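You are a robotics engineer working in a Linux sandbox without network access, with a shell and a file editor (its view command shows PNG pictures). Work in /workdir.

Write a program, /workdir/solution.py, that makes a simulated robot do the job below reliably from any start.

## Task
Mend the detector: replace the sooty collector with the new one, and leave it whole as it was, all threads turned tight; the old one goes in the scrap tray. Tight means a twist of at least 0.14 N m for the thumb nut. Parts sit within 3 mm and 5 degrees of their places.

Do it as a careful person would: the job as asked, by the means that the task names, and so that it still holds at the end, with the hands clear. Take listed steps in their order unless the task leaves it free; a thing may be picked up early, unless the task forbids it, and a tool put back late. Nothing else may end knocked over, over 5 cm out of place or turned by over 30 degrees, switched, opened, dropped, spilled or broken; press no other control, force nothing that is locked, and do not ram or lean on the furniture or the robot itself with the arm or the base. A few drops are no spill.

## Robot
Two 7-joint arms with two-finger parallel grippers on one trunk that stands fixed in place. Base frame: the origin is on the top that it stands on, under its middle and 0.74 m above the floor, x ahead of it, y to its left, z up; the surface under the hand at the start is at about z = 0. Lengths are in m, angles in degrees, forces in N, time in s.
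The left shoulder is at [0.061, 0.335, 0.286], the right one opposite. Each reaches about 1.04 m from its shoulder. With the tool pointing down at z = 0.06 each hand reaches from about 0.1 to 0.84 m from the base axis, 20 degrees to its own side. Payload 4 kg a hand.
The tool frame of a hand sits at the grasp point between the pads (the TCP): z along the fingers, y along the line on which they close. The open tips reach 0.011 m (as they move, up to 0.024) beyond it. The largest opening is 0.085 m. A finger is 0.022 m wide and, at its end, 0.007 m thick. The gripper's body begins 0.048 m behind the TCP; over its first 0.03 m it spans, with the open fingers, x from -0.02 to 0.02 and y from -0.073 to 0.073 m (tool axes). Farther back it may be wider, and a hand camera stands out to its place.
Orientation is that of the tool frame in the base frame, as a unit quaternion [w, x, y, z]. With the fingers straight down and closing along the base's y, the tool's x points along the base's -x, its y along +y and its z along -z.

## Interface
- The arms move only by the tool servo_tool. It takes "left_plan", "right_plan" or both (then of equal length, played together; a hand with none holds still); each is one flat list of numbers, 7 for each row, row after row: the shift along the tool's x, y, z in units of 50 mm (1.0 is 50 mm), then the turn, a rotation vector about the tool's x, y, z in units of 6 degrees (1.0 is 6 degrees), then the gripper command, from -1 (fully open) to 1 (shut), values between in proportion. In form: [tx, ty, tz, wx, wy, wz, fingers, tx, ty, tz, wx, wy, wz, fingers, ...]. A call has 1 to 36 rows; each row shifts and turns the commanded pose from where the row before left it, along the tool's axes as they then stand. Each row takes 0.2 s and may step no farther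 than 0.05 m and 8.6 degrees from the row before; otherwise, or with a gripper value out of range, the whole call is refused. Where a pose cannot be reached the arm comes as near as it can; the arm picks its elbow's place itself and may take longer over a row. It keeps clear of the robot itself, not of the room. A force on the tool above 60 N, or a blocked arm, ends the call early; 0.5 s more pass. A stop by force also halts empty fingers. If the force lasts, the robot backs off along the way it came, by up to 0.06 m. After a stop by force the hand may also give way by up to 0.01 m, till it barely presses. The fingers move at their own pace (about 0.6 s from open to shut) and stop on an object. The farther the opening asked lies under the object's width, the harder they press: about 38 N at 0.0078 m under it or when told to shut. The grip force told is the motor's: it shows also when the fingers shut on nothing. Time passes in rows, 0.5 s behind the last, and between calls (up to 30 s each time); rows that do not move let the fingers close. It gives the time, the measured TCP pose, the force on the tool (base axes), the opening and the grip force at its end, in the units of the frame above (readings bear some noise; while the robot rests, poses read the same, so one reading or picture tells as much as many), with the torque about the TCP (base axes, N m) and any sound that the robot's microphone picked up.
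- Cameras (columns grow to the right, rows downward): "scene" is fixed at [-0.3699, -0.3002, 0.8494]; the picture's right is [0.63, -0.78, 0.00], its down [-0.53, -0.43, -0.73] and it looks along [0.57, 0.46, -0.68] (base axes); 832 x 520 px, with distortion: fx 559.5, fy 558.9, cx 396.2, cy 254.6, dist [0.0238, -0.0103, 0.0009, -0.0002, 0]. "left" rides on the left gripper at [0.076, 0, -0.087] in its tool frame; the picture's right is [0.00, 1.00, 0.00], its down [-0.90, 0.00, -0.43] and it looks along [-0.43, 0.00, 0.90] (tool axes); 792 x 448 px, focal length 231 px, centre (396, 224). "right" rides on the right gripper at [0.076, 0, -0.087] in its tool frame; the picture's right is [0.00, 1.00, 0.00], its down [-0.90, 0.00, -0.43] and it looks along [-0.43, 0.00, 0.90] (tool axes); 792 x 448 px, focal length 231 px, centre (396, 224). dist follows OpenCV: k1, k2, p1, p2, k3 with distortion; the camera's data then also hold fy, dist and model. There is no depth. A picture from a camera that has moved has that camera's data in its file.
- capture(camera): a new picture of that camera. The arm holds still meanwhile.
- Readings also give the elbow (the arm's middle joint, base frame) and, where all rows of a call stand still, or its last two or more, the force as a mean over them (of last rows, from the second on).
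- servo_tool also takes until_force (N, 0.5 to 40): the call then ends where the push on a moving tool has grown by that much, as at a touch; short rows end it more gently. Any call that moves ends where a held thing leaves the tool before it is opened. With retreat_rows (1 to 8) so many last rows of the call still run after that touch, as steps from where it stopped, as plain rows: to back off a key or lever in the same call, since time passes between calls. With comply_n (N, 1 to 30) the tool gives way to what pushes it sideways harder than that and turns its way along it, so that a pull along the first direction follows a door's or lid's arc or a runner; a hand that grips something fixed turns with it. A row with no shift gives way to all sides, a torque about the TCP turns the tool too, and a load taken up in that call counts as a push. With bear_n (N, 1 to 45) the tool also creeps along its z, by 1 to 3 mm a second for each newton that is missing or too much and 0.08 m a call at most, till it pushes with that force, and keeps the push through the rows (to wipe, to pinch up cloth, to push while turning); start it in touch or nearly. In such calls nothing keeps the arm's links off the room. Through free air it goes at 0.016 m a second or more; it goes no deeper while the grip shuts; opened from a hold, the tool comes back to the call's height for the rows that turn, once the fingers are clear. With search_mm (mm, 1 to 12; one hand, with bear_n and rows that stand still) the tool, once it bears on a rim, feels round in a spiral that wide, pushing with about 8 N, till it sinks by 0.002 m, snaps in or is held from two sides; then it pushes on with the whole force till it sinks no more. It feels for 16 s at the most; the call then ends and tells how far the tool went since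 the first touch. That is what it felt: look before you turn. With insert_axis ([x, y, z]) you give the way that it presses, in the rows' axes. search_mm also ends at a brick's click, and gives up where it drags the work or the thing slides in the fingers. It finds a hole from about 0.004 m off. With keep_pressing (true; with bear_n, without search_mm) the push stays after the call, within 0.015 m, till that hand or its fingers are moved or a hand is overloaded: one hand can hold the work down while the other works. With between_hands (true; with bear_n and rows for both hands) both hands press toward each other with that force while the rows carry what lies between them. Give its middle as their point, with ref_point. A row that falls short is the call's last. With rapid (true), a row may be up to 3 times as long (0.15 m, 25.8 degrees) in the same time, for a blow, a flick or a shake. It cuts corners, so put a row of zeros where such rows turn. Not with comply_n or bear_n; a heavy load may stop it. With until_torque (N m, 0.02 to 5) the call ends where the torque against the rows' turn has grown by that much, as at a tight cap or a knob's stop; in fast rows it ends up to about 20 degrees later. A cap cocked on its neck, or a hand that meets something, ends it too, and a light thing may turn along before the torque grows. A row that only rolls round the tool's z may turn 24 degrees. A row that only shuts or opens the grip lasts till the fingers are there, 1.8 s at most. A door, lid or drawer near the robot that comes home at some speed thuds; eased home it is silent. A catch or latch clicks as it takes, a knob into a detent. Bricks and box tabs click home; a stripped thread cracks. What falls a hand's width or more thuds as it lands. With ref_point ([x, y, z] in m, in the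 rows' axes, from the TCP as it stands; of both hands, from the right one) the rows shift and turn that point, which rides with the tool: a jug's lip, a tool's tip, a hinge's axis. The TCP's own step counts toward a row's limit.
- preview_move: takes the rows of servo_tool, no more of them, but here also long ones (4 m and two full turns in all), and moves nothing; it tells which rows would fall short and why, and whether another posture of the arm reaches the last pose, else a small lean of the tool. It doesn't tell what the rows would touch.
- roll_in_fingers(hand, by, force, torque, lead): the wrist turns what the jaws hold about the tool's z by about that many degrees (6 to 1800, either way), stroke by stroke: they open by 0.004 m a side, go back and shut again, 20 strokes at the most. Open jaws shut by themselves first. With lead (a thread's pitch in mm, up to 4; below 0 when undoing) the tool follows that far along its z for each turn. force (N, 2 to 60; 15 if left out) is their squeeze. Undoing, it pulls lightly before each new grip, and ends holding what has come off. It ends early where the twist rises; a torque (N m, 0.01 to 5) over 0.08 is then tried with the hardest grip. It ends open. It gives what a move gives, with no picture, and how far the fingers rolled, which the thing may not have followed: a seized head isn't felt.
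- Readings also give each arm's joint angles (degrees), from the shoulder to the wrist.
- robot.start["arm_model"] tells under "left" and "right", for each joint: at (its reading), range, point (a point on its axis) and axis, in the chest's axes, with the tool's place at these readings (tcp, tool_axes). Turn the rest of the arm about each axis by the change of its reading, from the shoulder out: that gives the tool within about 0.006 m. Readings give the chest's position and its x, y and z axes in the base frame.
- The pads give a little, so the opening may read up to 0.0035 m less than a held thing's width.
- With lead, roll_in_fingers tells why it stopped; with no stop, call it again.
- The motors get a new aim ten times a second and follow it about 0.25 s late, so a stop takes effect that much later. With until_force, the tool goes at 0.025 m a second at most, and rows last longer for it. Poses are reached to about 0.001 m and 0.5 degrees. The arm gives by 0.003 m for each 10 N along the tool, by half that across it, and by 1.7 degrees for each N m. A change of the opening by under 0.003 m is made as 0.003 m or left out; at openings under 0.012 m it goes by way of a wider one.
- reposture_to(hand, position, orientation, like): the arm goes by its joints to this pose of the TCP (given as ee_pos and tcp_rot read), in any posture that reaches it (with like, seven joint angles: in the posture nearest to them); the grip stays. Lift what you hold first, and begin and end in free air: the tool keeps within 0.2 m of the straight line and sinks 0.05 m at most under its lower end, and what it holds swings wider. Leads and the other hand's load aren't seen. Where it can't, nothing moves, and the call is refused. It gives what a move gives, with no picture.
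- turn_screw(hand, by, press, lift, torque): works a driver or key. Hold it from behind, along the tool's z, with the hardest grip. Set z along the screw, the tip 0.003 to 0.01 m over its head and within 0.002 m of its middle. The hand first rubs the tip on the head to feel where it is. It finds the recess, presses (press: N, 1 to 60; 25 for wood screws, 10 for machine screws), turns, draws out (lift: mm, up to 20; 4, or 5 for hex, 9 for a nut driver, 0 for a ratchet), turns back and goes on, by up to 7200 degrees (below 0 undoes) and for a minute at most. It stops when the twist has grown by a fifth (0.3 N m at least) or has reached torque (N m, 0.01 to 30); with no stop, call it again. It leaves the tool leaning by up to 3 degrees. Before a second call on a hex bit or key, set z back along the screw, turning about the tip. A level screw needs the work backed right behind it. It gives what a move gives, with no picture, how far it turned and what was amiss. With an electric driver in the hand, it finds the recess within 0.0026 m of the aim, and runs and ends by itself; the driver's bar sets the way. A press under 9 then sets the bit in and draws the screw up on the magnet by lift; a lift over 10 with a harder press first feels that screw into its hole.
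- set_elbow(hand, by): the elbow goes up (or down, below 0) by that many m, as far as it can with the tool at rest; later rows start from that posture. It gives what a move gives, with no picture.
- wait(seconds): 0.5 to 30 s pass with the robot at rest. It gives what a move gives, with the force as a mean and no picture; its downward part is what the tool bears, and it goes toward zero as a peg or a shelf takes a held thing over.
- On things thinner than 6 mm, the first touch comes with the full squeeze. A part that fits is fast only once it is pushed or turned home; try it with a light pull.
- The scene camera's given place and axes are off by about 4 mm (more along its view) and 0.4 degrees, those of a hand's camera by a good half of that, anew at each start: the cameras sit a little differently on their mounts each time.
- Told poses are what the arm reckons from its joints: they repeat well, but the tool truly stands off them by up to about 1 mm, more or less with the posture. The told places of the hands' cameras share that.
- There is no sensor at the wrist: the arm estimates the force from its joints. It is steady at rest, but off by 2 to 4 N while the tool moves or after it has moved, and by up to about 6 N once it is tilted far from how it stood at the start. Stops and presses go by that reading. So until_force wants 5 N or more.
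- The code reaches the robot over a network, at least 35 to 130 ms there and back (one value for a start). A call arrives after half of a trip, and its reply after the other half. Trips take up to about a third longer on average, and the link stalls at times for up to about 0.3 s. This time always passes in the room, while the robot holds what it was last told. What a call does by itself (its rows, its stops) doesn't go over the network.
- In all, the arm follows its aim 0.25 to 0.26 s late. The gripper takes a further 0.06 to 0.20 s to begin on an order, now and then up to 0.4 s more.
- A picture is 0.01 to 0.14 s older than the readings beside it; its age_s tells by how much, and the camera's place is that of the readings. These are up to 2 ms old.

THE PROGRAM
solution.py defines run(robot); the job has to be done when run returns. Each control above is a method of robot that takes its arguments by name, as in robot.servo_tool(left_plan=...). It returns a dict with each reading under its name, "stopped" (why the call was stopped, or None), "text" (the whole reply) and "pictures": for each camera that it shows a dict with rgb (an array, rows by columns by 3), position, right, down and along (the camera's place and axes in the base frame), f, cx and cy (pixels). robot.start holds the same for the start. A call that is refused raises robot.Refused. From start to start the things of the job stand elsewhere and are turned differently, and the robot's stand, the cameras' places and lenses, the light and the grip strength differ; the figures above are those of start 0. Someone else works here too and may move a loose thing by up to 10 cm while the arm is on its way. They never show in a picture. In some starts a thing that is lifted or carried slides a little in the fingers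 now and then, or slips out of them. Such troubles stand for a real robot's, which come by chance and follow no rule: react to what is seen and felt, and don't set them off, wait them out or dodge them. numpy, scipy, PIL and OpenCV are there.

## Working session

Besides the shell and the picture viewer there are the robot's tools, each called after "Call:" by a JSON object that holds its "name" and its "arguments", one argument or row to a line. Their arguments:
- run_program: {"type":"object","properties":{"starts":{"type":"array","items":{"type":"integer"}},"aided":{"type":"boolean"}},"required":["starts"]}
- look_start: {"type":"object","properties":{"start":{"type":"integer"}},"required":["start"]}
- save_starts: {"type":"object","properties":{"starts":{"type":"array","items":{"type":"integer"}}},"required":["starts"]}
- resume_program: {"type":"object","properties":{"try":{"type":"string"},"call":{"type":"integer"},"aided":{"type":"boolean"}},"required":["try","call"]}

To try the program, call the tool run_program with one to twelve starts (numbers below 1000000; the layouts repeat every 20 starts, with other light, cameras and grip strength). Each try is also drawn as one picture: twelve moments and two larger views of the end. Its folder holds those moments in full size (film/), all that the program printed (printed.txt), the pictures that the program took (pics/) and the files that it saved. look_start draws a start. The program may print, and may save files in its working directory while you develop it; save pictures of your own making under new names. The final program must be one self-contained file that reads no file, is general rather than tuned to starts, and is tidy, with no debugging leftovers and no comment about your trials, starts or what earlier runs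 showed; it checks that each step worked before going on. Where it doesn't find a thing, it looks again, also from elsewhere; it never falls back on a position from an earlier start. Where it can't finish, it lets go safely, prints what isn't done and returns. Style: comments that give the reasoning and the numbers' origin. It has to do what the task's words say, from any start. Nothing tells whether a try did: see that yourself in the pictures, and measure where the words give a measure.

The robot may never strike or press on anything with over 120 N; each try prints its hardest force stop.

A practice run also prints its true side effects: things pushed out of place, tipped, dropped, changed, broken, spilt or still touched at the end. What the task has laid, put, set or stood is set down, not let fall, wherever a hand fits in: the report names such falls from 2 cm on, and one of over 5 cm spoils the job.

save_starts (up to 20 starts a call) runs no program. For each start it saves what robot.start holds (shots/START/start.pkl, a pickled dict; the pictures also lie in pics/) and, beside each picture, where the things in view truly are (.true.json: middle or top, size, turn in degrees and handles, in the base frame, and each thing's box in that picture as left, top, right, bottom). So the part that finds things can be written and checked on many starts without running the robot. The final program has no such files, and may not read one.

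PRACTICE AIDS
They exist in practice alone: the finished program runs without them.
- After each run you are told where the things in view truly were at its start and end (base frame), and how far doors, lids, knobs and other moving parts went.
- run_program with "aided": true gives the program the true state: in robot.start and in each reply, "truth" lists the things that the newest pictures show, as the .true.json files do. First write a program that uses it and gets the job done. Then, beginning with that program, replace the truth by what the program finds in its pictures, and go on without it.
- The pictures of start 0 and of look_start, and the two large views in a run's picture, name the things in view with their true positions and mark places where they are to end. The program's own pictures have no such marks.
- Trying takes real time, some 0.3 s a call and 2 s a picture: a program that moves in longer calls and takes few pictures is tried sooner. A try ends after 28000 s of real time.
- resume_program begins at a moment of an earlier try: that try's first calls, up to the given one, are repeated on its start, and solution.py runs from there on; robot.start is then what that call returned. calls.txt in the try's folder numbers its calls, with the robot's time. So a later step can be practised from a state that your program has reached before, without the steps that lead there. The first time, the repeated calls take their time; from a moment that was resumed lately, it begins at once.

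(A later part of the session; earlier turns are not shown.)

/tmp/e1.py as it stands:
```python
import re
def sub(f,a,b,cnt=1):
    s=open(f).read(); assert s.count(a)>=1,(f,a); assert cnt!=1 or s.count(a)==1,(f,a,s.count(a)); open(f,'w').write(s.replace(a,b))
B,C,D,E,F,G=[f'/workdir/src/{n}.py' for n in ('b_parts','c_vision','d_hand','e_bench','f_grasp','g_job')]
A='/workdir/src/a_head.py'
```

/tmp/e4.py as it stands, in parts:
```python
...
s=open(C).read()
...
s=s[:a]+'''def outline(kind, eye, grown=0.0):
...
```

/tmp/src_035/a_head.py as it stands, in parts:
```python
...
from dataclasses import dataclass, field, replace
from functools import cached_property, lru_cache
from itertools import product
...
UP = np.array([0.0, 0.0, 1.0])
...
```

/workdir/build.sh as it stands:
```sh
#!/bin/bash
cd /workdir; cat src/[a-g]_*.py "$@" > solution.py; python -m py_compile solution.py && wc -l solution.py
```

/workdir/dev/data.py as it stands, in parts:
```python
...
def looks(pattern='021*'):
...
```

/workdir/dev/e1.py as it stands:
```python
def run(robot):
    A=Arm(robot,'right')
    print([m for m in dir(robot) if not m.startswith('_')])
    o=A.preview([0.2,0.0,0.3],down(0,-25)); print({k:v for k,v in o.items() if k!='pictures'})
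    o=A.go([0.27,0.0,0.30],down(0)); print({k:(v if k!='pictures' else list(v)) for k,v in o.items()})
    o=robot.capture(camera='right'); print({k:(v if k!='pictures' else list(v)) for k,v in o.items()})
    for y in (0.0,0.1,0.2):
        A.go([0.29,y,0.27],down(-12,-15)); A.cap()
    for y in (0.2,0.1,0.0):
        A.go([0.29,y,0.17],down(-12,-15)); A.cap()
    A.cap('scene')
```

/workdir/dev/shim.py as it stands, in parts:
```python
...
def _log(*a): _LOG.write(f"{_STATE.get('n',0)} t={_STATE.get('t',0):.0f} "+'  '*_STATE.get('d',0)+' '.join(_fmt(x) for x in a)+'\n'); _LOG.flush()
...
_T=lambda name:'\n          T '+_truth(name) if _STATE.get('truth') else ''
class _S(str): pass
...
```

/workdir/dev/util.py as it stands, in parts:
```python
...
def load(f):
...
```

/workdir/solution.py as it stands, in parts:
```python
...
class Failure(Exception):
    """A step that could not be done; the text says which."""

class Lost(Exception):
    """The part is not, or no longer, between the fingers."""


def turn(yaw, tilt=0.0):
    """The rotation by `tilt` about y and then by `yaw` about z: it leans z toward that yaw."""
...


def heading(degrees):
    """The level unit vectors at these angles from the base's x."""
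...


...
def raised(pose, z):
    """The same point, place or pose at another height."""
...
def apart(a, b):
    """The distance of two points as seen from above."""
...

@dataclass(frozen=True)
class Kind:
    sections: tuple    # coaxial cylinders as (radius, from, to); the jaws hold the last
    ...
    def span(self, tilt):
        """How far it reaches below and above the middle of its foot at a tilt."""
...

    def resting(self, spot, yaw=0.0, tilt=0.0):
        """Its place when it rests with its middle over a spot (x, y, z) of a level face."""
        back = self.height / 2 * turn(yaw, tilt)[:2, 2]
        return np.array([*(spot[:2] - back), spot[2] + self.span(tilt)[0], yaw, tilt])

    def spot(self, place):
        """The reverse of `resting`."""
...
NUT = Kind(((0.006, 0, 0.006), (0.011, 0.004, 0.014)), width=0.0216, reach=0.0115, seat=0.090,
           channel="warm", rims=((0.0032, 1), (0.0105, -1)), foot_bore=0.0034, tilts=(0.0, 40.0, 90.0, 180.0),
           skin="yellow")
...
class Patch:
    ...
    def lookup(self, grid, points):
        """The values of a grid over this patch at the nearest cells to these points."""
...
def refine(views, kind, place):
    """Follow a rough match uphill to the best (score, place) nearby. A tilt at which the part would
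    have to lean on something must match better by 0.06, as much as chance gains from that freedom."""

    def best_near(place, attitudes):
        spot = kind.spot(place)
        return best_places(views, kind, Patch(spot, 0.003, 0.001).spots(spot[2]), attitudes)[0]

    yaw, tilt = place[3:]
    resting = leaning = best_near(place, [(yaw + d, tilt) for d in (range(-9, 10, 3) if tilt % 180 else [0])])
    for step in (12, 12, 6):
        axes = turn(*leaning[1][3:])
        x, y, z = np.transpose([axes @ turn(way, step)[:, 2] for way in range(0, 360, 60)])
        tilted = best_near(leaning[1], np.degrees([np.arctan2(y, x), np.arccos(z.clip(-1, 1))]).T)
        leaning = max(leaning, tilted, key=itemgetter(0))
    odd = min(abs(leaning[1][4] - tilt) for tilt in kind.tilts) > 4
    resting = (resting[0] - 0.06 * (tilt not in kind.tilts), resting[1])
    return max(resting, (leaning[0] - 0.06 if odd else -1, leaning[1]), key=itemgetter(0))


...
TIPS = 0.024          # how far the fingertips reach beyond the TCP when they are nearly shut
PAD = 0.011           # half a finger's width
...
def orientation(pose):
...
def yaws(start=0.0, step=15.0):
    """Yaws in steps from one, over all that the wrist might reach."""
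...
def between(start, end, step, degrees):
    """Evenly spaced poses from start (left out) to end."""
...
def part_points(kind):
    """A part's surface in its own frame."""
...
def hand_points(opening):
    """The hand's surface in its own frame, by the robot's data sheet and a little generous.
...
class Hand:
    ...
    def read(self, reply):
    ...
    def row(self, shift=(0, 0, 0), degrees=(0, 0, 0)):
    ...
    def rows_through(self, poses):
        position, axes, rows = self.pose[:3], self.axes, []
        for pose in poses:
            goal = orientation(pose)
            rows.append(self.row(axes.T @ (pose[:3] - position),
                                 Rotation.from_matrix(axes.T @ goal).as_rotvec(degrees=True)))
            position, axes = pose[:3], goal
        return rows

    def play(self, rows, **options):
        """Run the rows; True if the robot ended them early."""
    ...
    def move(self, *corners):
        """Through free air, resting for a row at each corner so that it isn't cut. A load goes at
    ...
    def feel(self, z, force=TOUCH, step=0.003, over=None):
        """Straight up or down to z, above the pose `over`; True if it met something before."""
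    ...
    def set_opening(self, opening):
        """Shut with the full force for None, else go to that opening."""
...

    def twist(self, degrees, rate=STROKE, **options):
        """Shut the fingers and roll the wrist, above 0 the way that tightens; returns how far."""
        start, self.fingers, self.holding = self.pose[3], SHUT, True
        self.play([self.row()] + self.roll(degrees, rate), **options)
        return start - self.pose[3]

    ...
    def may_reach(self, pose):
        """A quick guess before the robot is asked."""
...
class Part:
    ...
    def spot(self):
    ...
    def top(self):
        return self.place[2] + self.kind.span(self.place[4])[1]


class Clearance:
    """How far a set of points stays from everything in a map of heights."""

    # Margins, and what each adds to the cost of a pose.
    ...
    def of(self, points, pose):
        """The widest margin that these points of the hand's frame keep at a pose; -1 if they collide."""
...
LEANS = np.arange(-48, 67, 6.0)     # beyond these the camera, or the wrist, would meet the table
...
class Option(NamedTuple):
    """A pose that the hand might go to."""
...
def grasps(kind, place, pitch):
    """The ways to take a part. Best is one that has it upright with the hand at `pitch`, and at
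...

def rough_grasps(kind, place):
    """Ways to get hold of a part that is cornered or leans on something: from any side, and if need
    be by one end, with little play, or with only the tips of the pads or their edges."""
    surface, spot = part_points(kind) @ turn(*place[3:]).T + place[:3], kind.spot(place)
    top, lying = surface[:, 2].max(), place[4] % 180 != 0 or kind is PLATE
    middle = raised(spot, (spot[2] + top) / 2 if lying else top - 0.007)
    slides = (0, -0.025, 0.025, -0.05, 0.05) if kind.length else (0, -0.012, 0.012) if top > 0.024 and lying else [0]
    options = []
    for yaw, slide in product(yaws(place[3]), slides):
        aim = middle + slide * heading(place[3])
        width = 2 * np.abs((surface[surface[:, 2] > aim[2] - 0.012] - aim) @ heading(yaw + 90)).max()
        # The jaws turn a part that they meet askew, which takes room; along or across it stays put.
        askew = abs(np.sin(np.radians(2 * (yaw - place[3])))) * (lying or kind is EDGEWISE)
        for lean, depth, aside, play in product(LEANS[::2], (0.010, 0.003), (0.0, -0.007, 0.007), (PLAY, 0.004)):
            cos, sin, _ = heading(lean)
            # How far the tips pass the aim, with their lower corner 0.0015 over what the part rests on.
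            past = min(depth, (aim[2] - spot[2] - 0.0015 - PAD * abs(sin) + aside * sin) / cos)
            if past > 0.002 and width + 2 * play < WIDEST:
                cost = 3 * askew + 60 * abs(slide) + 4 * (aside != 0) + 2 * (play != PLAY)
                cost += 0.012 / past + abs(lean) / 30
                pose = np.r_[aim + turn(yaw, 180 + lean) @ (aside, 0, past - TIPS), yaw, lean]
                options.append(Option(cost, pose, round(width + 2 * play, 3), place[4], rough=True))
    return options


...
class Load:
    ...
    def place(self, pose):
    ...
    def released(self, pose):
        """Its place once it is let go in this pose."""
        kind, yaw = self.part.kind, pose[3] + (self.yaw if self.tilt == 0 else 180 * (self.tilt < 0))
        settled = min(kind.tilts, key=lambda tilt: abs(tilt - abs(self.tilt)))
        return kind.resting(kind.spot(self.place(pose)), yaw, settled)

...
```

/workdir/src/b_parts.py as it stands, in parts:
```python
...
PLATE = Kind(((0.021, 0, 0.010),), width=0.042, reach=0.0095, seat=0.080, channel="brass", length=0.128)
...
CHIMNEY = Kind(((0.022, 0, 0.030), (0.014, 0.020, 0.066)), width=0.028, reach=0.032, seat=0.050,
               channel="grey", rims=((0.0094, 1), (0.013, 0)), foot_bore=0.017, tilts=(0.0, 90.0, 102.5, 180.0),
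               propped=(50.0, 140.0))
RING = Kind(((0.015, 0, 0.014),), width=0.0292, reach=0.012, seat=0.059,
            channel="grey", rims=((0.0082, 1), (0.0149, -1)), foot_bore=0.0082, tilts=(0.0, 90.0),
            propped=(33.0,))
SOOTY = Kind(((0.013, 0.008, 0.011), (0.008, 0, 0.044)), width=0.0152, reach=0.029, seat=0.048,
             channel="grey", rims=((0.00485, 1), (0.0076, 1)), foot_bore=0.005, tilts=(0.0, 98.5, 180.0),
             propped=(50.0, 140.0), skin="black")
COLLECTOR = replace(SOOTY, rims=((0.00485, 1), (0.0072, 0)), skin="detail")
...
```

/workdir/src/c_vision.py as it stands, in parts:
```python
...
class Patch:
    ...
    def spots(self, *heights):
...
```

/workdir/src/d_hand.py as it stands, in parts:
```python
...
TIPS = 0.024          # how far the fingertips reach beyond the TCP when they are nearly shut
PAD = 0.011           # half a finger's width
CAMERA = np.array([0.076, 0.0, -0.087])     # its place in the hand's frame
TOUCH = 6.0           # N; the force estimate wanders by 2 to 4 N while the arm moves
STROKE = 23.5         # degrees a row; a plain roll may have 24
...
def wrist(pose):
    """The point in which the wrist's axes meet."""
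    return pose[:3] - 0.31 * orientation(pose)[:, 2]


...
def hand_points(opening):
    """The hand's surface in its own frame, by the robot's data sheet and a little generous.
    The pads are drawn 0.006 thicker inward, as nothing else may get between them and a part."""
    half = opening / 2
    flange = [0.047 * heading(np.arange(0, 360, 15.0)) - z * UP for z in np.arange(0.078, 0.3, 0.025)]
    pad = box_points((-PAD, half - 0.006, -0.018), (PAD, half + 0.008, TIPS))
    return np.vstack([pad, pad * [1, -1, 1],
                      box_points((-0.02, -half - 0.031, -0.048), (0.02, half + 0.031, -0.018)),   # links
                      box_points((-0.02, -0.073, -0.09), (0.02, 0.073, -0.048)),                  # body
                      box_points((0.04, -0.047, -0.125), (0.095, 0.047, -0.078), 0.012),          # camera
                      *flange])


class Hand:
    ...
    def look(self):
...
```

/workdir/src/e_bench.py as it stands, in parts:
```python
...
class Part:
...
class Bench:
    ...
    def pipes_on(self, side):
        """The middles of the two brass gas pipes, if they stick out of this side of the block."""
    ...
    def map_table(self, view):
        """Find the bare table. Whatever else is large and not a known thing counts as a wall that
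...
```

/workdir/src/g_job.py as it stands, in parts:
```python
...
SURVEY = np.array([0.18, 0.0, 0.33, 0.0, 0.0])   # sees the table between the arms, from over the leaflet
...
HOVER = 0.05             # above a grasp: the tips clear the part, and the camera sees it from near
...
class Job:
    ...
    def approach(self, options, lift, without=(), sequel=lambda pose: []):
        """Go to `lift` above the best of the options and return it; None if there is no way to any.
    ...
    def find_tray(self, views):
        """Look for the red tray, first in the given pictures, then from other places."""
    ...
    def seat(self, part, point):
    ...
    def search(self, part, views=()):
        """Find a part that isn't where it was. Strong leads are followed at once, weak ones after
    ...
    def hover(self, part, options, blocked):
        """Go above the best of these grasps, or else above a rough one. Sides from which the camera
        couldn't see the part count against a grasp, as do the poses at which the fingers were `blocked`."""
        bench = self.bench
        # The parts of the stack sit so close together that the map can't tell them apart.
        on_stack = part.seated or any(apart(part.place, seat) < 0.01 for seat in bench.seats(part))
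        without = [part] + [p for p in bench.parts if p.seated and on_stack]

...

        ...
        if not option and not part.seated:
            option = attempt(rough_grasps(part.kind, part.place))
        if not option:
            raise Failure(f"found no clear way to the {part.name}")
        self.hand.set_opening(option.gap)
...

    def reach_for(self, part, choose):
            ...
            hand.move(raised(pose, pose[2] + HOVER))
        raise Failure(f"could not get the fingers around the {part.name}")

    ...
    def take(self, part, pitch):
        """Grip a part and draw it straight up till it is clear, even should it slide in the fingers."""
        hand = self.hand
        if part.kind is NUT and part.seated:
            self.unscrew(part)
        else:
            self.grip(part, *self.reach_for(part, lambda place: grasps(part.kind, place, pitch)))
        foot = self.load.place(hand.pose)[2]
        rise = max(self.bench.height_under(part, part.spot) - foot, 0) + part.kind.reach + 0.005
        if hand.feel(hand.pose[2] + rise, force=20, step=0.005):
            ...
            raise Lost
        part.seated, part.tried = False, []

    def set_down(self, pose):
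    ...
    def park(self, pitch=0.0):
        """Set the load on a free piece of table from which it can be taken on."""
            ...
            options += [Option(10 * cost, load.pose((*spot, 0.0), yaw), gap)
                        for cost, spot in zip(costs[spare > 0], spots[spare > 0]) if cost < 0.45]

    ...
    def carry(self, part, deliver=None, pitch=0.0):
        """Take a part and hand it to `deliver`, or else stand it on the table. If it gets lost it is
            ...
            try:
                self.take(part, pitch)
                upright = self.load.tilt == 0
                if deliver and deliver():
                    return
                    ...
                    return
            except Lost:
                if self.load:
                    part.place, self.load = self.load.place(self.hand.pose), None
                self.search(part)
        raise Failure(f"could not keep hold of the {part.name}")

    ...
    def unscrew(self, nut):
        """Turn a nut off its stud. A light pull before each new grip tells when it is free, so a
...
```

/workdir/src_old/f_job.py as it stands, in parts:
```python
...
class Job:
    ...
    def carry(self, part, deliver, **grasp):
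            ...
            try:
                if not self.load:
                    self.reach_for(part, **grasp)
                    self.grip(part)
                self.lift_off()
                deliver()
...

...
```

```bash
cd /workdir; python - <<'E'
exec(open('/tmp/e1.py').read())
sub(A,'''class Lost(Exception):''','''class Cornered(Failure):
    """The fingers can't get around a part where it is."""


class Lost(Exception):''')
# roll left by a push
sub(D,"""        position, axes, rows = self.pose[:3], self.axes, []
        for pose in poses:
""","""        position, axes, rows = self.pose[:3], self.axes, []
        # A push may have rolled the hand sideways, which no pose describes; that is undone first.
        askew = Rotation.from_matrix(axes.T @ orientation(self.pose)).as_rotvec(degrees=True)
        if np.linalg.norm(askew) > 1:
            count = int(np.linalg.norm(askew) / 7.5) + 1
            axes, rows = orientation(self.pose), [self.row(degrees=askew / count)] * count
        for pose in poses:
""")
sub(C,"""    odd = min(abs(leaning[1][4] - tilt) for tilt in kind.tilts) > 4
    resting = (resting[0] - 0.06 * (tilt not in kind.tilts), resting[1])
    return max(resting, (leaning[0] - 0.06 if odd else -1, leaning[1]), key=itemgetter(0))
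""","""    if tilt in kind.tilts and abs(leaning[1][4] - tilt) < 13:      # the jaws take that much in their stride
        return max(resting[0], leaning[0] - 0.06), resting[1]
    odd = min(abs(leaning[1][4] - tilt) for tilt in kind.tilts) > 4
    resting = (resting[0] - 0.06 * (tilt not in kind.tilts), resting[1])
    return max(resting, (leaning[0] - 0.06 if odd else -1, leaning[1]), key=itemgetter(0))
""")
sub(E,"""        return self.place[2] + self.kind.span(self.place[4])[1]
""","""        return self.place[2] + self.kind.span(self.place[4])[1]

    @property
    def surface(self):
        return part_points(self.kind) @ turn(*self.place[3:]).T + self.place[:3]
""")
sub(F,'''def rough_grasps(kind, place):''','''def rough_grasps(part):''')
sub(F,"""    surface, spot = part_points(kind) @ turn(*place[3:]).T + place[:3], kind.spot(place)
    top, lying = surface[:, 2].max(), place""","""    kind, place, surface, spot = part.kind, part.place, part.surface, part.spot
    top, lying = part.top, place""")
sub(F,'''@dataclass
class Load:''','''def touches(part):
    """Ways to set the lower edge of the shut fingertips on top of a part; on the plate, between its holes."""
    slides = (-0.03, 0.03, -0.058, 0.058) if part.kind.length else [0.0]
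    options = []
    for slide, yaw, lean in product(slides, yaws(0, 30), LEANS[::2]):
        tip = turn(yaw, 180 + lean) @ (-PAD * np.sign(lean), 0, TIPS)
        point = raised(part.spot, part.top) + slide * heading(part.place[3])
        options.append(Option(abs(lean) / 15 + 40 * abs(slide), np.r_[point - tip, yaw, lean]))
    return options


@dataclass
class Load:''')
sub(B,"""    def resting(self, spot""","""    def settled(self, tilt):
        \"\"\"The tilt at which it comes to rest from this one.\"\"\"
        return min(self.tilts, key=lambda rest: abs(rest - abs(tilt)))

    def resting(self, spot""")
sub(F,"""        settled = min(kind.tilts, key=lambda tilt: abs(tilt - abs(self.tilt)))
        return kind.resting(kind.spot(self.place(pose)), yaw, settled)""","""        return kind.resting(kind.spot(self.place(pose)), yaw, kind.settled(self.tilt))""")
sub(G,"rough_grasps(part.kind, part.place)","rough_grasps(part)")
sub(G,'raise Failure(f"found no clear way to the {part.name}")','raise Cornered(f"found no clear way to the {part.name}")')
sub(G,'raise Failure(f"could not get the fingers around','raise Cornered(f"could not get the fingers around')
sub(G,"""        foot = self.load.place(hand.pose)[2]
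        rise =""","""        foot, part.seated = self.load.place(hand.pose)[2], False
        rise =""")
sub(G,"""        part.seated, part.tried = False, []
""","""        part.tried = []

    def drag(self, part):
        \"\"\"Press the shut fingertips on a cornered part and slide it to where it can be gripped.\"\"\"
        hand, kind, surface = self.hand, part.kind, part.surface
        clearance, heights = self.clearance(part), self.bench.heights((part,))
        resting = kind.resting(part.spot, part.place[3], kind.settled(part.place[4]))
        later = [o for o in grasps(kind, resting, 0.0) if o.pose[4] % 24 == 0 and hand.may_reach(o.pose)]

        def overlap(shift):
            return np.sum(self.bench.patch.lookup(heights, surface + shift[:3]) > surface[:, 2])

        def ease(shift):
            \"\"\"The room for a grasp after this shift; of two that are as good the shorter wins.\"\"\"
            margins = [clearance.of(hand_points(o.gap), o.pose + shift) for o in later]
            return np.mean(np.maximum(margins, 0)) + max(margins) - 0.02 * np.linalg.norm(shift)

        def slide(pose):
            way = between(raised(pose, pose[2] + 0.002), raised(pose + shift, pose[2] + 0.002), 0.01, 1)
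            return [pose + shift] if all(clearance.of(hand_points(0.0), p) > 0 for p in way) else None

        shifts = [np.r_[length * heading(way), 0, 0] for length in (0.025, 0.05, 0.075) for way in range(0, 360, 30)]
        # The map is drawn a little large, so the part may seem to overlap something from the start.
        shifts = [s for s in shifts if max(overlap(share * s) for share in (0.25, 0.5, 0.75, 1)) <= overlap(0 * s)]
        hand.set_opening(0.0)
        for shift in sorted(shifts, key=ease, reverse=True)[:5] if later else []:
            option = self.approach(touches(part), HOVER, (part,), slide)
            if option:
                hand.feel(part.spot[2] + TIPS + 0.002, over=option.pose)
                # Aiming 0.003 lower than the touch presses with about 10 N.
                pressed = raised(option.pose, hand.pose[2] - 0.003)
                hand.play(hand.rows_through([pressed, *between(pressed, pressed + shift, 0.005, 1)]), until_force=30)
                hand.move(raised(hand.pose, hand.pose[2] + HOVER))
                part.place, part.tried = resting + shift, []
                return
        raise Failure(f"the {part.name} lies where the hand can't get at it")
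""")
sub(G,"""            try:
                self.take(part, pitch)
                upright""","""            try:
                if not self.load:
                    self.take(part, pitch)
                upright""")
sub(G,"""            except Lost:
                if self.load:
                    part.place, self.load = self.load.place(self.hand.pose), None
                self.search(part)
""","""            except Cornered:
                if part.seated:
                    raise
                self.drag(part)
                self.search(part)
            except Lost:
                if self.load and self.hand.grips():      # it has only shifted between the fingers
                    self.load.exact = False
                    continue
                if self.load:
                    part.place, self.load = self.load.place(self.hand.pose), None
                self.search(part)
""")
sub(G,"""        if part.kind is NUT and part.seated:
            self.unscrew(part)
        else:
""","""        if sum(apart(place, part.place) < 0.015 for place in part.tried) > 3 and not part.seated:
            raise Cornered(f"the {part.name} keeps slipping from the jaws where it is")
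        if part.kind is NUT and part.seated:
            self.unscrew(part)
        else:
""")
sub(D,"""    def twist(self""","""    def grips(self):
        \"\"\"Whether something is between the shut fingers; empty ones would close within 0.6 s.\"\"\"
        self.play([self.row()] * 3)
        self.holding = self.opening > 0.005
        return self.holding

    def twist(self""")
E
./build.sh; awk 'length>120' solution.py; grep -n "part.tried\|\.tried" src/g_job.py
```

```text
1870 solution.py
269:            return lead[0] - 0.12 * sum(apart(lead[1], place) < 0.015 for place in part.tried)
277:                part.tried.append(best)
392:        if sum(apart(place, part.place) < 0.015 for place in part.tried) > 3 and not part.seated:
403:        part.tried = []
436:                part.place, part.tried = resting + shift, []
```

```bash
cd /workdir; python - <<'E'
exec(open('/tmp/e1.py').read())
sub(G,"for place in part.tried) > 3 and","for place in part.tried) >= 3 and")
sub(G,"        def slide(pose):\n","        def slide(shift, pose):\n")
sub(G,"HOVER, (part,), slide)","HOVER, (part,), partial(slide, shift))")
sub(A,"cached_property, lru_cache","cached_property, lru_cache, partial")
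E
cat > dev/resume.py <<'E'
# resume.py run call part  -> /tmp/res.py : rebuilds the job's state from the truth, then recovers that part
import sys,pickle,re,numpy as np
run,call,which=sys.argv[1],int(sys.argv[2]),sys.argv[3]
L=[l for l in pickle.load(open(f'/workdir/runs/{run}/looks.pkl','rb')) if l['n']<=call+14]
n=int(run.split('start')[1]); side='left' if n%20==19 else 'right'
m=pickle.load(open(f'/workdir/shots/{n%20}/start.pkl','rb'))['arm_model'][side]
known={}; nuts=[]
for l in L:
    N=[t for t in l['truth'] or [] if t['name']=='thumb nut']
    if len(N)==2: nuts=N
    for t in l['truth'] or []:
        if 'centre' in t and not (t['name']=='insulator ring' and abs(t['centre'][2]-0.049)<0.002): known[t['name']]=t
        if t['name']=='detector chimney' and 'c0' not in known: known['c0']=t['centre']
c0=known['c0']
P={k:(known[v]['centre'],known[v]['yaw']) if v in known else ([*c0[:2],0.07],0) for k,v in dict(plate='clamp plate',chimney='detector chimney',ring='insulator ring',old='sooty collector',new='new collector').items()}
for i,t in enumerate(sorted(nuts,key=lambda t:t['centre'][2])): P[f'nut{i}']=(t['centre'],0)
print(P)
open('/tmp/res.py','w').write(f'''

def _res_steps(self):
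    def setup():
        hand=self.hand; hand.mount[:]={np.round(L[-1]['mount'],6).tolist()}; hand.table_colour=np.array({L[-1]['colour'].tolist()},np.float32)
        hand.set_opening(0.06); hand.feel(max(hand.pose[2],0.2),20,0.02)
        hand.move(raised(hand.pose,0.33),np.r_[SURVEY[:3],360*round(hand.pose[3]/360),0]); top=hand.look()
        b=self.bench=Bench(np.array({c0[:2]}),90.0); b.pipes=b.pipes_on({1 if side=='left' else -1})
        kinds = {{"first thumb nut": NUT, "second thumb nut": NUT, "clamp plate": PLATE, "chimney": CHIMNEY,"insulator ring": RING, "sooty collector": SOOTY,"new collector":COLLECTOR}}
        b.parts=[Part(k,n,np.zeros(5)) for n,k in kinds.items()]
        *self.nuts, self.plate, self.chimney, self.ring, self.old, self.new = b.parts
        get=lambda name:self.nuts[int(name[-1])] if name.startswith('nut') else getattr(self,name)
        for name,(c,yaw) in {P}.items():
            p=get(name)
            if c[2]>0.06: self.seat(p,np.array(c))
            else: p.place=np.array([*c[:2],0,yaw,0.]); p.seated=False
        self.find_tray([top]); b.map_table(top); self.lost=get({which!r}); self.search(self.lost)
    def deliver():
        if self.load.tilt or not self.load.exact: return False
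        _log('RECOVERED',self.lost,_S(_T(self.lost.name))); self.park(); return True
    return [('setup',setup),('recover',lambda:self.carry(self.lost,deliver))]
_steps=_res_steps
_init=Hand.__init__
def _init2(self,robot,side):
    robot.start.setdefault('arm_model',{{side:{{'axis':{np.array(m['axis']).tolist()},'tool_axes':{np.array(m['tool_axes']).tolist()}}}}})
    _init(self,robot,side)
Hand.__init__=_init2
''')
E
python dev/resume.py 037_start1 409 plate; ./build.sh dev/shim.py /tmp/res.py
```

```text
{'plate': ([0.177, 0.181, 0.005], -101.0), 'chimney': ([0.038, 0.135, 0.083], -90.0), 'ring': ([0.038, 0.135, 0.07], 0), 'old': ([0.038, 0.135, 0.07], -90.0), 'new': ([0.115, 0.117, 0.022], -140.0), 'nut0': ([0.193, -0.051, 0.007], 0), 'nut1': ([0.13, 0.205, 0.007], 0)}
1995 solution.py
```

Call:
{"name": "resume_program", "arguments": {
  "try": "runs/037_start1",
  "call": 409,
  "aided": true
}}

```text
start 1: the program ran to its end; ended at 783 s after 69 calls; force stops 0; side effects: none; picture: runs/038_start1/film.png
truly, at the start (base frame, m): new collector middle [0.115, 0.117, 0.022], turned -140.0 degrees; detector chimney middle [0.038, 0.135, 0.083], turned -90.0 degrees; clamp plate middle [0.038, 0.135, 0.085], turned -90.0 degrees; thumb nut middle [0.038, 0.185, 0.097], turned -90.0 degrees; thumb nut middle [0.038, 0.085, 0.097], turned -90.0 degrees; leaflet middle [0.309, 0.256, 0.133], turned -93.0 degrees
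truly, at the end (base frame, m): new collector middle [0.115, 0.117, 0.022], turned -140.0 degrees; detector chimney middle [0.038, 0.135, 0.083], turned -90.0 degrees; clamp plate middle [0.289, -0.067, 0.005], turned -30.0 degrees; thumb nut middle [0.193, -0.051, 0.007], turned -43.0 degrees; scrap tray top [0.018, -0.165, 0.004], turned -90.0 degrees; leaflet middle [0.309, 0.256, 0.133], turned -93.0 degrees; scrap tray middle [0.018, -0.165, 0.013], turned -90.0 degrees
The collector is replaced, both nuts are tight and the old collector is in the tray.
```

```bash
cd /workdir; grep -v "= locate\|> take\|= fit\|= leads -> ()" runs/038_start1/log.txt | cut -c1-170 | head -50; python dev/resume.py 037_start6 626 plate; ./build.sh dev/shim.py /tmp/res.py
```

```text
0 t=0 STEP setup
          T 
2 t=665 = feel 0.200 20 0.020 -> False 200.300 
5 t=670 = find_tray -> None ([0.0180 -0.1620] 88.000) 
5 t=670 > search clamp plate
7 t=675   = approach -> O(0.0 [0.2020 0.1810 0.2200 0.0 0.0] t0 g0) 
9 t=676   = leads -> ((0.603 [0.1773 0.1811 0.0000 80.0 0.0])) 
9 t=676   > confirm clamp plate [0.1773 0.1811 0.0000 80.0 0.0]
11 t=681     = approach -> O(0.6 [0.2023 0.1811 0.1000 0.0 0.0] t0 g0) 
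15 t=688     = approach -> O(0.6 [0.1648 0.1595 0.1000 -120.0 0.0] t0 g0) 
17 t=689     = sight -> True clamp plate [0.1770 0.1802 0.0000 78.5 0.0] 
          T clamp[0.177, 0.181, 0.005]y-101.0t180 
17 t=689   < confirm -> (True (V V)) 
17 t=689 STEP recover
          T new c[0.115, 0.117, 0.022]y-140.0t0 detec[0.038, 0.135, 0.083]y-90.0t0 clamp[0.177, 0.181, 0.005]y-101.0t180 thumb[0.193, -0.051, 0.007]y-43.0t0 thumb[0.13, 0
17 t=689 > carry clamp plate f
17 t=689     = approach -> None 
17 t=689     = approach -> None 
17 t=689     ! reach_for Cornered found no clear way to the clamp plate
17 t=689   ! take Cornered found no clear way to the clamp plate
20 t=699   = approach -> O(1.2 [0.1829 0.2096 0.0340 0.0 0.0] t0 g0) 
21 t=704   = feel 0.026 -> True 33.400 
23 t=707   > search clamp plate
25 t=710     = approach -> O(0.0 [0.1895 0.1586 0.2200 0.0 0.0] t0 g0) 
27 t=711     = leads -> ((0.600 [0.1653 0.1631 0.0000 80.0 0.0])) 
27 t=711     > confirm clamp plate [0.1653 0.1631 0.0000 80.0 0.0]
29 t=716       = approach -> O(0.0 [0.1903 0.1631 0.0700 0.0 0.0] t0 g0) 
33 t=722       = approach -> O(0.0 [0.1528 0.1415 0.0700 -120.0 0.0] t0 g0) 
35 t=724       = sight -> True clamp plate [0.1654 0.1623 -0.0000 78.5 0.0] 
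          T clamp[0.165, 0.163, 0.005]y-101.0t180 
35 t=724     < confirm -> (True (V V)) 
36 t=725     = approach -> None 
38 t=729     = approach -> O(3.4 [0.1654 0.1623 0.0255 -101.5 0.0] t0 g60 ROUGH) 
40 t=730     = sight -> True clamp plate [0.1653 0.1619 -0.0000 78.5 0.0] 
          T clamp[0.165, 0.163, 0.005]y-101.0t180 
42 t=734     = feel 0.025 -> False 26.000 
42 t=734     = reach_for -> (O(3.4 [0.1653 0.1619 0.0255 -101.5 0.0] t0 g60 ROUGH) False) clamp plate [0.1653 0.1619 -0.0000 78.5 0.0] 
44 t=737     = grip -> None 42.000 [0.0001 0.0000 0.0261] 0.234 0.000 False 
45 t=738     = feel 0.041 -> False 40.700 
45 t=738   > park 0.000
48 t=749     = approach -> O(2.7 [0.2740 -0.1162 0.0261 -90.0 0.2] t0 g60) 
49 t=751     = feel 0.011 -> True 26.100 
51 t=753     = set_down [0.2740 -0.1162 0.0261 -90.0 0.2] -> None [0.2743 -0.1168 0.0759 -90.0 0.2] 
53 t=756     = approach -> O(0.7 [0.2740 -0.1170 0.0245 -90.2 0.0] t0 g60) 
55 t=757     = sight -> True clamp plate [0.2742 -0.1165 -0.0000 89.8 0.0] 
          T clamp[0.274, -0.116, 0.005]y-90.0t180 
57 t=761     = feel 0.024 -> False 25.200 
59 t=762     = reach_for -> (O(0.7 [0.2742 -0.1165 0.0245 -90.2 0.0] t0 g60) True) clamp plate [0.2743 -0.1170 -0.0001 89.8 0.0] 
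61 t=765     = grip -> None 42.000 [-0.0007 0.0000 0.0252] 0.243 0.000 True 
62 t=766     = feel 0.040 -> False 40.100 
{'plate': ([0.053, 0.153, 0.016], -93.0), 'chimney': ([0.138, 0.135, 0.083], -90.0), 'ring': ([0.138, 0.135, 0.07], 0), 'old': ([0.138, 0.135, 0.07], -90.0), 'new': ([0.091, -0.031, 0.022], -75.0), 'nut0': ([0.052, 0.187, 0.008], 0), 'nut1': ([0.021, 0.122, 0.009], 0)}
1995 solution.py
```

Call:
{"name": "resume_program", "arguments": {
  "try": "runs/037_start6",
  "call": 626,
  "aided": true
}}

```text
start 6: the program ran to its end; ended at 942 s after 45 calls; force stops 0; side effects: none; picture: runs/039_start6/film.png
truly, at the start (base frame, m): new collector middle [0.091, -0.031, 0.022], turned -75.0 degrees; detector chimney middle [0.138, 0.135, 0.083], turned -90.0 degrees; clamp plate middle [0.138, 0.135, 0.085], turned -90.0 degrees; thumb nut middle [0.138, 0.185, 0.097], turned -90.0 degrees; thumb nut middle [0.138, 0.085, 0.097], turned -90.0 degrees; scrap tray top [0.118, -0.165, 0.004], turned -90.0 degrees; leaflet middle [0.304, 0.086, 0.133], turned -86.0 degrees
truly, at the end (base frame, m): new collector middle [0.091, -0.031, 0.022], turned -75.0 degrees; detector chimney middle [0.138, 0.135, 0.083], turned -90.0 degrees; clamp plate middle [0.053, 0.152, 0.015], turned -93.0 degrees; thumb nut middle [0.017, 0.122, 0.007], turned 39.0 degrees; sooty collector middle [0.138, 0.135, 0.07], turned -90.0 degrees; scrap tray top [0.118, -0.165, 0.004], turned -90.0 degrees; leaflet middle [0.283, 0.081, 0.133], turned -93.0 degrees; scrap tray middle [0.118, -0.165, 0.013], turned -90.0 degrees
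Stopped while recover: found no place to set down the clamp plate.
Not done: recover.
```

```bash
cd /workdir; grep -v "= locate\|> take\|= fit\|= leads -> ()" runs/039_start6/log.txt | cut -c1-190 | sed -n '10,70p'; python - <<'E'
import pickle
for run in ('037_start6','039_start6','037_start11','037_start17'):
  L=pickle.load(open(f'/workdir/runs/{run}/looks.pkl','rb'))
  last=None;prev=None
  for l in L:
    for t in l['truth'] or []:
        if t['name']=='leaflet':
          if t.get('centre')!=last: last=t.get('centre'); print(run,prev,l['n'],last,t.get('yaw'),l['pose'].round(3).tolist())
          prev=l['n']
E
```

```text
11 t=884     = approach -> O(0.0 [0.0337 0.1405 0.0740 -150.0 0.0] t0 g0) 
15 t=890     = approach -> O(0.0 [0.0428 0.1746 0.0740 -240.0 0.0] t0 g0) 
17 t=891     = sight -> True clamp plate [0.0498 0.1531 0.0000 89.2 0.0] 
          T clamp[0.053, 0.153, 0.016]y-93.0t14 
17 t=891   < confirm -> (True (V V)) 
17 t=891 STEP recover
          T new c[0.091, -0.031, 0.022]y-75.0t0 detec[0.138, 0.135, 0.083]y-90.0t0 clamp[0.053, 0.153, 0.016]y-93.0t14 thumb[0.021, 0.122, 0.009]y40.0t28 thumb[0.052, 0.187, 0.008]y59.0t14 s
17 t=891 > carry clamp plate f
17 t=891     = approach -> None 
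18 t=891        preview right hand would fall short: row 11 (row 11: the arm would meet the other arm; short by 0. 03 m and 0.0 degrees; no clear posture reaches the last pose from here; it 
19 t=891        preview right hand would fall short: row 13, 14, 15, 16, 17 (row 13: the arm would meet the other  arm; short by 0.058 m and 0.0 degrees; no clear posture reaches the last po
21 t=900     = approach -> O(10.9 [0.0481 0.1599 0.0255 -75.8 0.0] t0 g82 ROUGH) 
24 t=903     = sight -> True clamp plate [0.0547 0.1491 0.0000 88.1 0.0] 
          T clamp[0.053, 0.153, 0.016]y-93.0t14 
25 t=904     = approach -> None 
27 t=909     = approach -> O(10.4 [0.0528 0.0921 0.0255 -91.9 0.0] t0 g60 ROUGH) 
29 t=910     = sight -> True clamp plate [0.0552 0.1578 0.0000 85.7 0.0] 
          T clamp[0.053, 0.153, 0.016]y-93.0t14 
29 t=910     = approach -> None 
30 t=910        preview right hand would fall short: row 3, 4, 5, 6, 7 (row 3: the arm would meet the other arm; s hort by 0.004 m and 0.0 degrees; no clear posture reaches the last pose fro
31 t=910        preview right hand would fall short: row 9, 10, 11, 12, 13 (row 9: the arm would meet the other ar m; short by 0.06 m and 0.0 degrees; no clear posture reaches the last pose 
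33 t=919     = approach -> O(4.9 [0.0571 0.1827 0.0255 -274.3 0.0] t0 g60 ROUGH) 
35 t=920     = sight -> True clamp plate [0.0552 0.1608 0.0000 88.0 0.0] 
          T clamp[0.053, 0.153, 0.016]y-93.0t14 
37 t=924     = feel 0.026 -> False 25.600 
37 t=924     = reach_for -> (O(4.9 [0.0561 0.1857 0.0255 -272.0 0.0] t0 g60 ROUGH) False) clamp plate [0.0552 0.1608 0.0000 88.0 0.0] cpu8
39 t=926     = grip -> None 43.100 [0.0246 0.0000 0.0260] -0.000 0.000 False 
40 t=928     = feel 0.040 -> False 40.500 
40 t=928   > park 0.000
40 t=928     = approach -> None 
40 t=928   ! park Failure found no place to set down the clamp plate
40 t=928 ! carry Failure found no place to set down the clamp plate
40 t=928 > withdraw
40 t=928   > park
40 t=928     = approach -> None 
40 t=928   ! park Failure found no place to set down the clamp plate
41 t=932   = feel 0.005 -> True 26.400 
43 t=934   = set_down [0.0560 0.1858 0.0200 -272.1 -0.2] -> None [0.0561 0.1856 0.0773 -272.1 -0.2] 
45 t=942   = feel 0.250 -> False 250.800 
END T new c[0.091, -0.031, 0.022]y-75.0t0 detec[0.138, 0.135, 0.083]y-90.0t0 clamp[0.053, 0.152, 0.015]y-93.0t9 thumb[0.017, 0.122, 0.007]y39.0t0 thumb[0.05, 0.187, 0.008]y59.0t9 scrap[0.118
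037_start6 None 5 [0.304, 0.086, 0.133] -86.0 [0.18, 0.0, 0.33, 0.0, -0.115]
037_start6 308 323 [0.291, 0.085, 0.133] -89.0 [0.223, -0.356, 0.078, -359.48, 24.239]
037_start6 323 337 [0.283, 0.081, 0.133] -93.0 [0.192, -0.326, 0.079, -359.42, 36.218]
037_start6 1069 1084 [0.291, 0.081, 0.133] -91.0 [0.162, -0.053, 0.076, 30.018, 0.221]
039_start6 None 5 [0.283, 0.081, 0.133] -93.0 [0.179, -0.0, 0.33, -0.229, -0.344]
037_start11 None 5 [0.455, 0.137, 0.133] -94.0 [0.18, -0.0, 0.33, 0.0, 0.0]
037_start11 497 508 [0.462, 0.136, 0.133] -94.0 [0.262, 0.1, 0.22, -0.0, 0.229]
037_start17 None 5 [0.456, 0.194, 0.133] -104.0 [0.18, -0.0, 0.33, 0.0, 0.0]
037_start17 606 621 [0.461, 0.194, 0.133] -103.0 [0.305, -0.191, 0.073, -89.83, 59.982]
```

```bash
cd /workdir; python - <<'E'
exec(open('/tmp/e1.py').read())
sub(D,"""    flange = [0.047 * heading(np.arange(0, 360, 15.0)) - z * UP for z in np.arange(0.078, 0.3, 0.025)]
""","""    arm = [0.047 * heading(np.arange(0, 360, 15.0)) - z * UP for z in np.arange(0.078, WRIST + 0.06, 0.025)]
""")
sub(D,"                      *flange])","                      *arm])")
sub(D,"pose[:3] - 0.31 * orientation","pose[:3] - WRIST * orientation")
sub(D,"""PAD = 0.011           # half a finger's width
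""","""PAD = 0.011           # half a finger's width
WRIST = 0.31          # how far behind the TCP the wrist's axes meet
""")
sub(D,'''    """The point in which the wrist's axes meet."""
''','')
sub(G,"""                        for cost, spot in zip(costs[spare > 0], spots[spare > 0]) if cost < 0.45]""","""                        for cost, spot in zip(costs[spare > 0], spots[spare > 0])]""")
E
./build.sh dev/shim.py /tmp/res.py
```

```text
1995 solution.py
```

Call:
{"name": "resume_program", "arguments": {
  "try": "runs/037_start6",
  "call": 626,
  "aided": true
}}

```text
start 6: the program ran to its end; ended at 942 s after 48 calls; force stops 0; side effects: none; picture: runs/040_start6/film.png
truly, at the start (base frame, m): new collector middle [0.091, -0.031, 0.022], turned -75.0 degrees; detector chimney middle [0.138, 0.135, 0.083], turned -90.0 degrees; clamp plate middle [0.138, 0.135, 0.085], turned -90.0 degrees; thumb nut middle [0.138, 0.185, 0.097], turned -90.0 degrees; thumb nut middle [0.138, 0.085, 0.097], turned -90.0 degrees; scrap tray top [0.118, -0.165, 0.004], turned -90.0 degrees; leaflet middle [0.304, 0.086, 0.133], turned -86.0 degrees
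truly, at the end (base frame, m): new collector middle [0.091, -0.031, 0.022], turned -75.0 degrees; detector chimney middle [0.138, 0.135, 0.083], turned -90.0 degrees; clamp plate middle [0.192, 0.062, 0.021], turned -94.0 degrees; thumb nut middle [0.017, 0.123, 0.007], turned 38.0 degrees; thumb nut middle [0.05, 0.188, 0.007], turned 59.0 degrees; sooty collector middle [0.138, 0.135, 0.07], turned -90.0 degrees; scrap tray top [0.118, -0.165, 0.004], turned -90.0 degrees; leaflet middle [0.296, 0.08, 0.133], turned -92.0 degrees; scrap tray middle [0.118, -0.165, 0.013], turned -90.0 degrees
Stopped while recover: found no place to set down the clamp plate.
Not done: recover.
```

```bash
cd /workdir; ls; ls runs | tail -8; wc -l src/*.py; cat /tmp/show.sh; cat build.sh
```

```text
__pycache__
build.sh
dev
pics
runs
shots
solution.py
src
src_old
start0
036_start101
037_start1
037_start11
037_start17
037_start6
038_start1
039_start6
040_start6
    64 src/a_head.py
    80 src/b_parts.py
   411 src/c_vision.py
   212 src/d_hand.py
   209 src/e_bench.py
   140 src/f_grasp.py
   754 src/g_job.py
  1870 total
show () 
{ 
    awk -v a=$2 -v b=$3 '{ if ($1+0>0) n=$1+0; if (n>=a && n<=b) print }' runs/$1/log.txt | grep -v "= locate\|> take\|= fit\|= feel\|= leads -> ()" | cut -c1-${W:-150}
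}
#!/bin/bash
cd /workdir; cat src/[a-g]_*.py "$@" > solution.py; python -m py_compile solution.py && wc -l solution.py
```

```bash
cd /workdir; cat src/a_head.py src/b_parts.py
```

```text
"""Replace the sooty collector of the flame detector and put the detector together again.

From the bottom up the detector is: base, lower insulator ring, collector, upper ring, chimney,
clamp plate and two thumb nuts. One hand takes it apart down to the collector, stands the parts on
bare table, sets the old collector into the scrap tray and builds the stack up again on the new one.
All places come from the camera on that hand. Lengths are in m and angles in degrees.
"""
from contextlib import suppress
from dataclasses import dataclass, field, replace
from functools import cached_property, lru_cache, partial
from itertools import product
from operator import itemgetter
from typing import NamedTuple

import cv2
import numpy as np
from scipy import ndimage
from scipy.optimize import least_squares
from scipy.spatial.transform import Rotation

UP = np.array([0.0, 0.0, 1.0])


class Failure(Exception):
    """A step that could not be done; the text says which."""


class Cornered(Failure):
    """The fingers can't get around a part where it is."""


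class Lost(Exception):
    """The part is not, or no longer, between the fingers."""


def turn(yaw, tilt=0.0):
    """The rotation by `tilt` about y and then by `yaw` about z: it leans z toward that yaw."""
    (cy, ct), (sy, st) = np.cos(np.radians([yaw, tilt])), np.sin(np.radians([yaw, tilt]))
    return np.array([[cy * ct, -sy, cy * st], [sy * ct, cy, sy * st], [-st, 0.0, ct]])


def heading(degrees):
    """The level unit vectors at these angles from the base's x."""
    a = np.radians(degrees)
    return np.stack([np.cos(a), np.sin(a), np.zeros_like(a)], axis=-1)


def wrap(degrees, period=360.0):
    return (degrees + period / 2) % period - period / 2


def unit(vectors):
    return vectors / np.maximum(np.linalg.norm(vectors, axis=-1, keepdims=True), 1e-12)


def raised(pose, z):
    """The same point, place or pose at another height."""
    return np.r_[pose[:2], z, pose[3:]]


def apart(a, b):
    """The distance of two points as seen from above."""
    return float(np.hypot(a[0] - b[0], a[1] - b[1]))


# ------------------------------------------------------------------------------------------------
# The parts. Sizes were measured with the hand camera and the jaws; heights count from a part's foot.
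# A part's place is (x, y, z, yaw, tilt): the middle of its foot, and how its axis leans.
# ------------------------------------------------------------------------------------------------

@dataclass(frozen=True)
class Kind:
    sections: tuple    # coaxial cylinders as (radius, from, to); the jaws hold the last
    width: float       # what the jaws read when they hold it upright
    reach: float       # how far below its top the fingertips may go, short of a shoulder or the table
    seat: float        # the height of its foot when it is in place on the detector
    channel: str       # the colour channel in which its top stands out
    rims: tuple = ()   # the edges of its top face: (radius, 1 if brighter outward, -1 if darker, 0 if either)
    foot_bore: float = 0.0
    tilts: tuple = (0.0,)   # at which it can rest: on its foot, on two of its edges, on its top
    propped: tuple = ()     # more tilts from which to look for it, as it may lean on something
    skin: str = ""     # the mask of a picture in which all of it stands out
    length: float = 0.0     # of the plate, which isn't round; its "radius" is half its width

    @property
    def height(self):
        return max(top for _, _, top in self.sections)

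    @property
    def radius(self):
        return max(radius for radius, _, _ in self.sections)

    @property
    def size(self):
        return np.array([self.length, 2 * self.radius])

    @property
    def lid(self):
        """Its top face alone, for where the rest is hidden."""
        face = (self.rims[1][0], self.height - 0.001, self.height)
        return replace(self, sections=(face,), foot_bore=0.0, skin="")

    def span(self, tilt):
        """How far it reaches below and above the middle of its foot at a tilt."""
        side, _, up = turn(0, tilt)[:, 2]
        corners = [h * up + s * radius * side for radius, *ends in self.sections for h in ends for s in (-1, 1)]
        return -min(corners), max(corners)

    def settled(self, tilt):
        """The tilt at which it comes to rest from this one."""
        return min(self.tilts, key=lambda rest: abs(rest - abs(tilt)))

    def resting(self, spot, yaw=0.0, tilt=0.0):
        """Its place when it rests with its middle over a spot (x, y, z) of a level face."""
        back = self.height / 2 * turn(yaw, tilt)[:2, 2]
        return np.array([*(spot[:2] - back), spot[2] + self.span(tilt)[0], yaw, tilt])

    def spot(self, place):
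        """The reverse of `resting`."""
        ahead = self.height / 2 * turn(*place[3:])[:2, 2]
        return np.array([*(place[:2] + ahead), place[2] - self.span(place[4])[0]])


NUT = Kind(((0.006, 0, 0.006), (0.011, 0.004, 0.014)), width=0.0216, reach=0.0115, seat=0.090,
           channel="warm", rims=((0.0032, 1), (0.0105, -1)), foot_bore=0.0034, tilts=(0.0, 40.0, 90.0, 180.0),
           skin="yellow")
PLATE = Kind(((0.021, 0, 0.010),), width=0.042, reach=0.0095, seat=0.080, channel="brass", length=0.128)
EDGEWISE = replace(PLATE, sections=((0.005, 0, 0.042),), width=0.010, reach=0.012)    # fallen onto its long edge
CHIMNEY = Kind(((0.022, 0, 0.030), (0.014, 0.020, 0.066)), width=0.028, reach=0.032, seat=0.050,
               channel="grey", rims=((0.0094, 1), (0.013, 0)), foot_bore=0.017, tilts=(0.0, 90.0, 102.5, 180.0),
               propped=(50.0, 140.0))
RING = Kind(((0.015, 0, 0.014),), width=0.0292, reach=0.012, seat=0.059,
            channel="grey", rims=((0.0082, 1), (0.0149, -1)), foot_bore=0.0082, tilts=(0.0, 90.0),
            propped=(33.0,))
SOOTY = Kind(((0.013, 0.008, 0.011), (0.008, 0, 0.044)), width=0.0152, reach=0.029, seat=0.048,
             channel="grey", rims=((0.00485, 1), (0.0076, 1)), foot_bore=0.005, tilts=(0.0, 98.5, 180.0),
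             propped=(50.0, 140.0), skin="black")
COLLECTOR = replace(SOOTY, rims=((0.00485, 1), (0.0072, 0)), skin="detail")

BLOCK_SIZE, BLOCK_TOP = np.array([0.140, 0.066]), 0.030
STUD_OFFSET = 0.050       # each stud from the detector's axis
NUT_LOOSE = 0.096         # the foot of a nut that is off its thread and rests on the stud's plain tip
TRAY_SIZE, TRAY_RIM, TRAY_FLOOR = np.array([0.130, 0.100]), 0.026, 0.004
```

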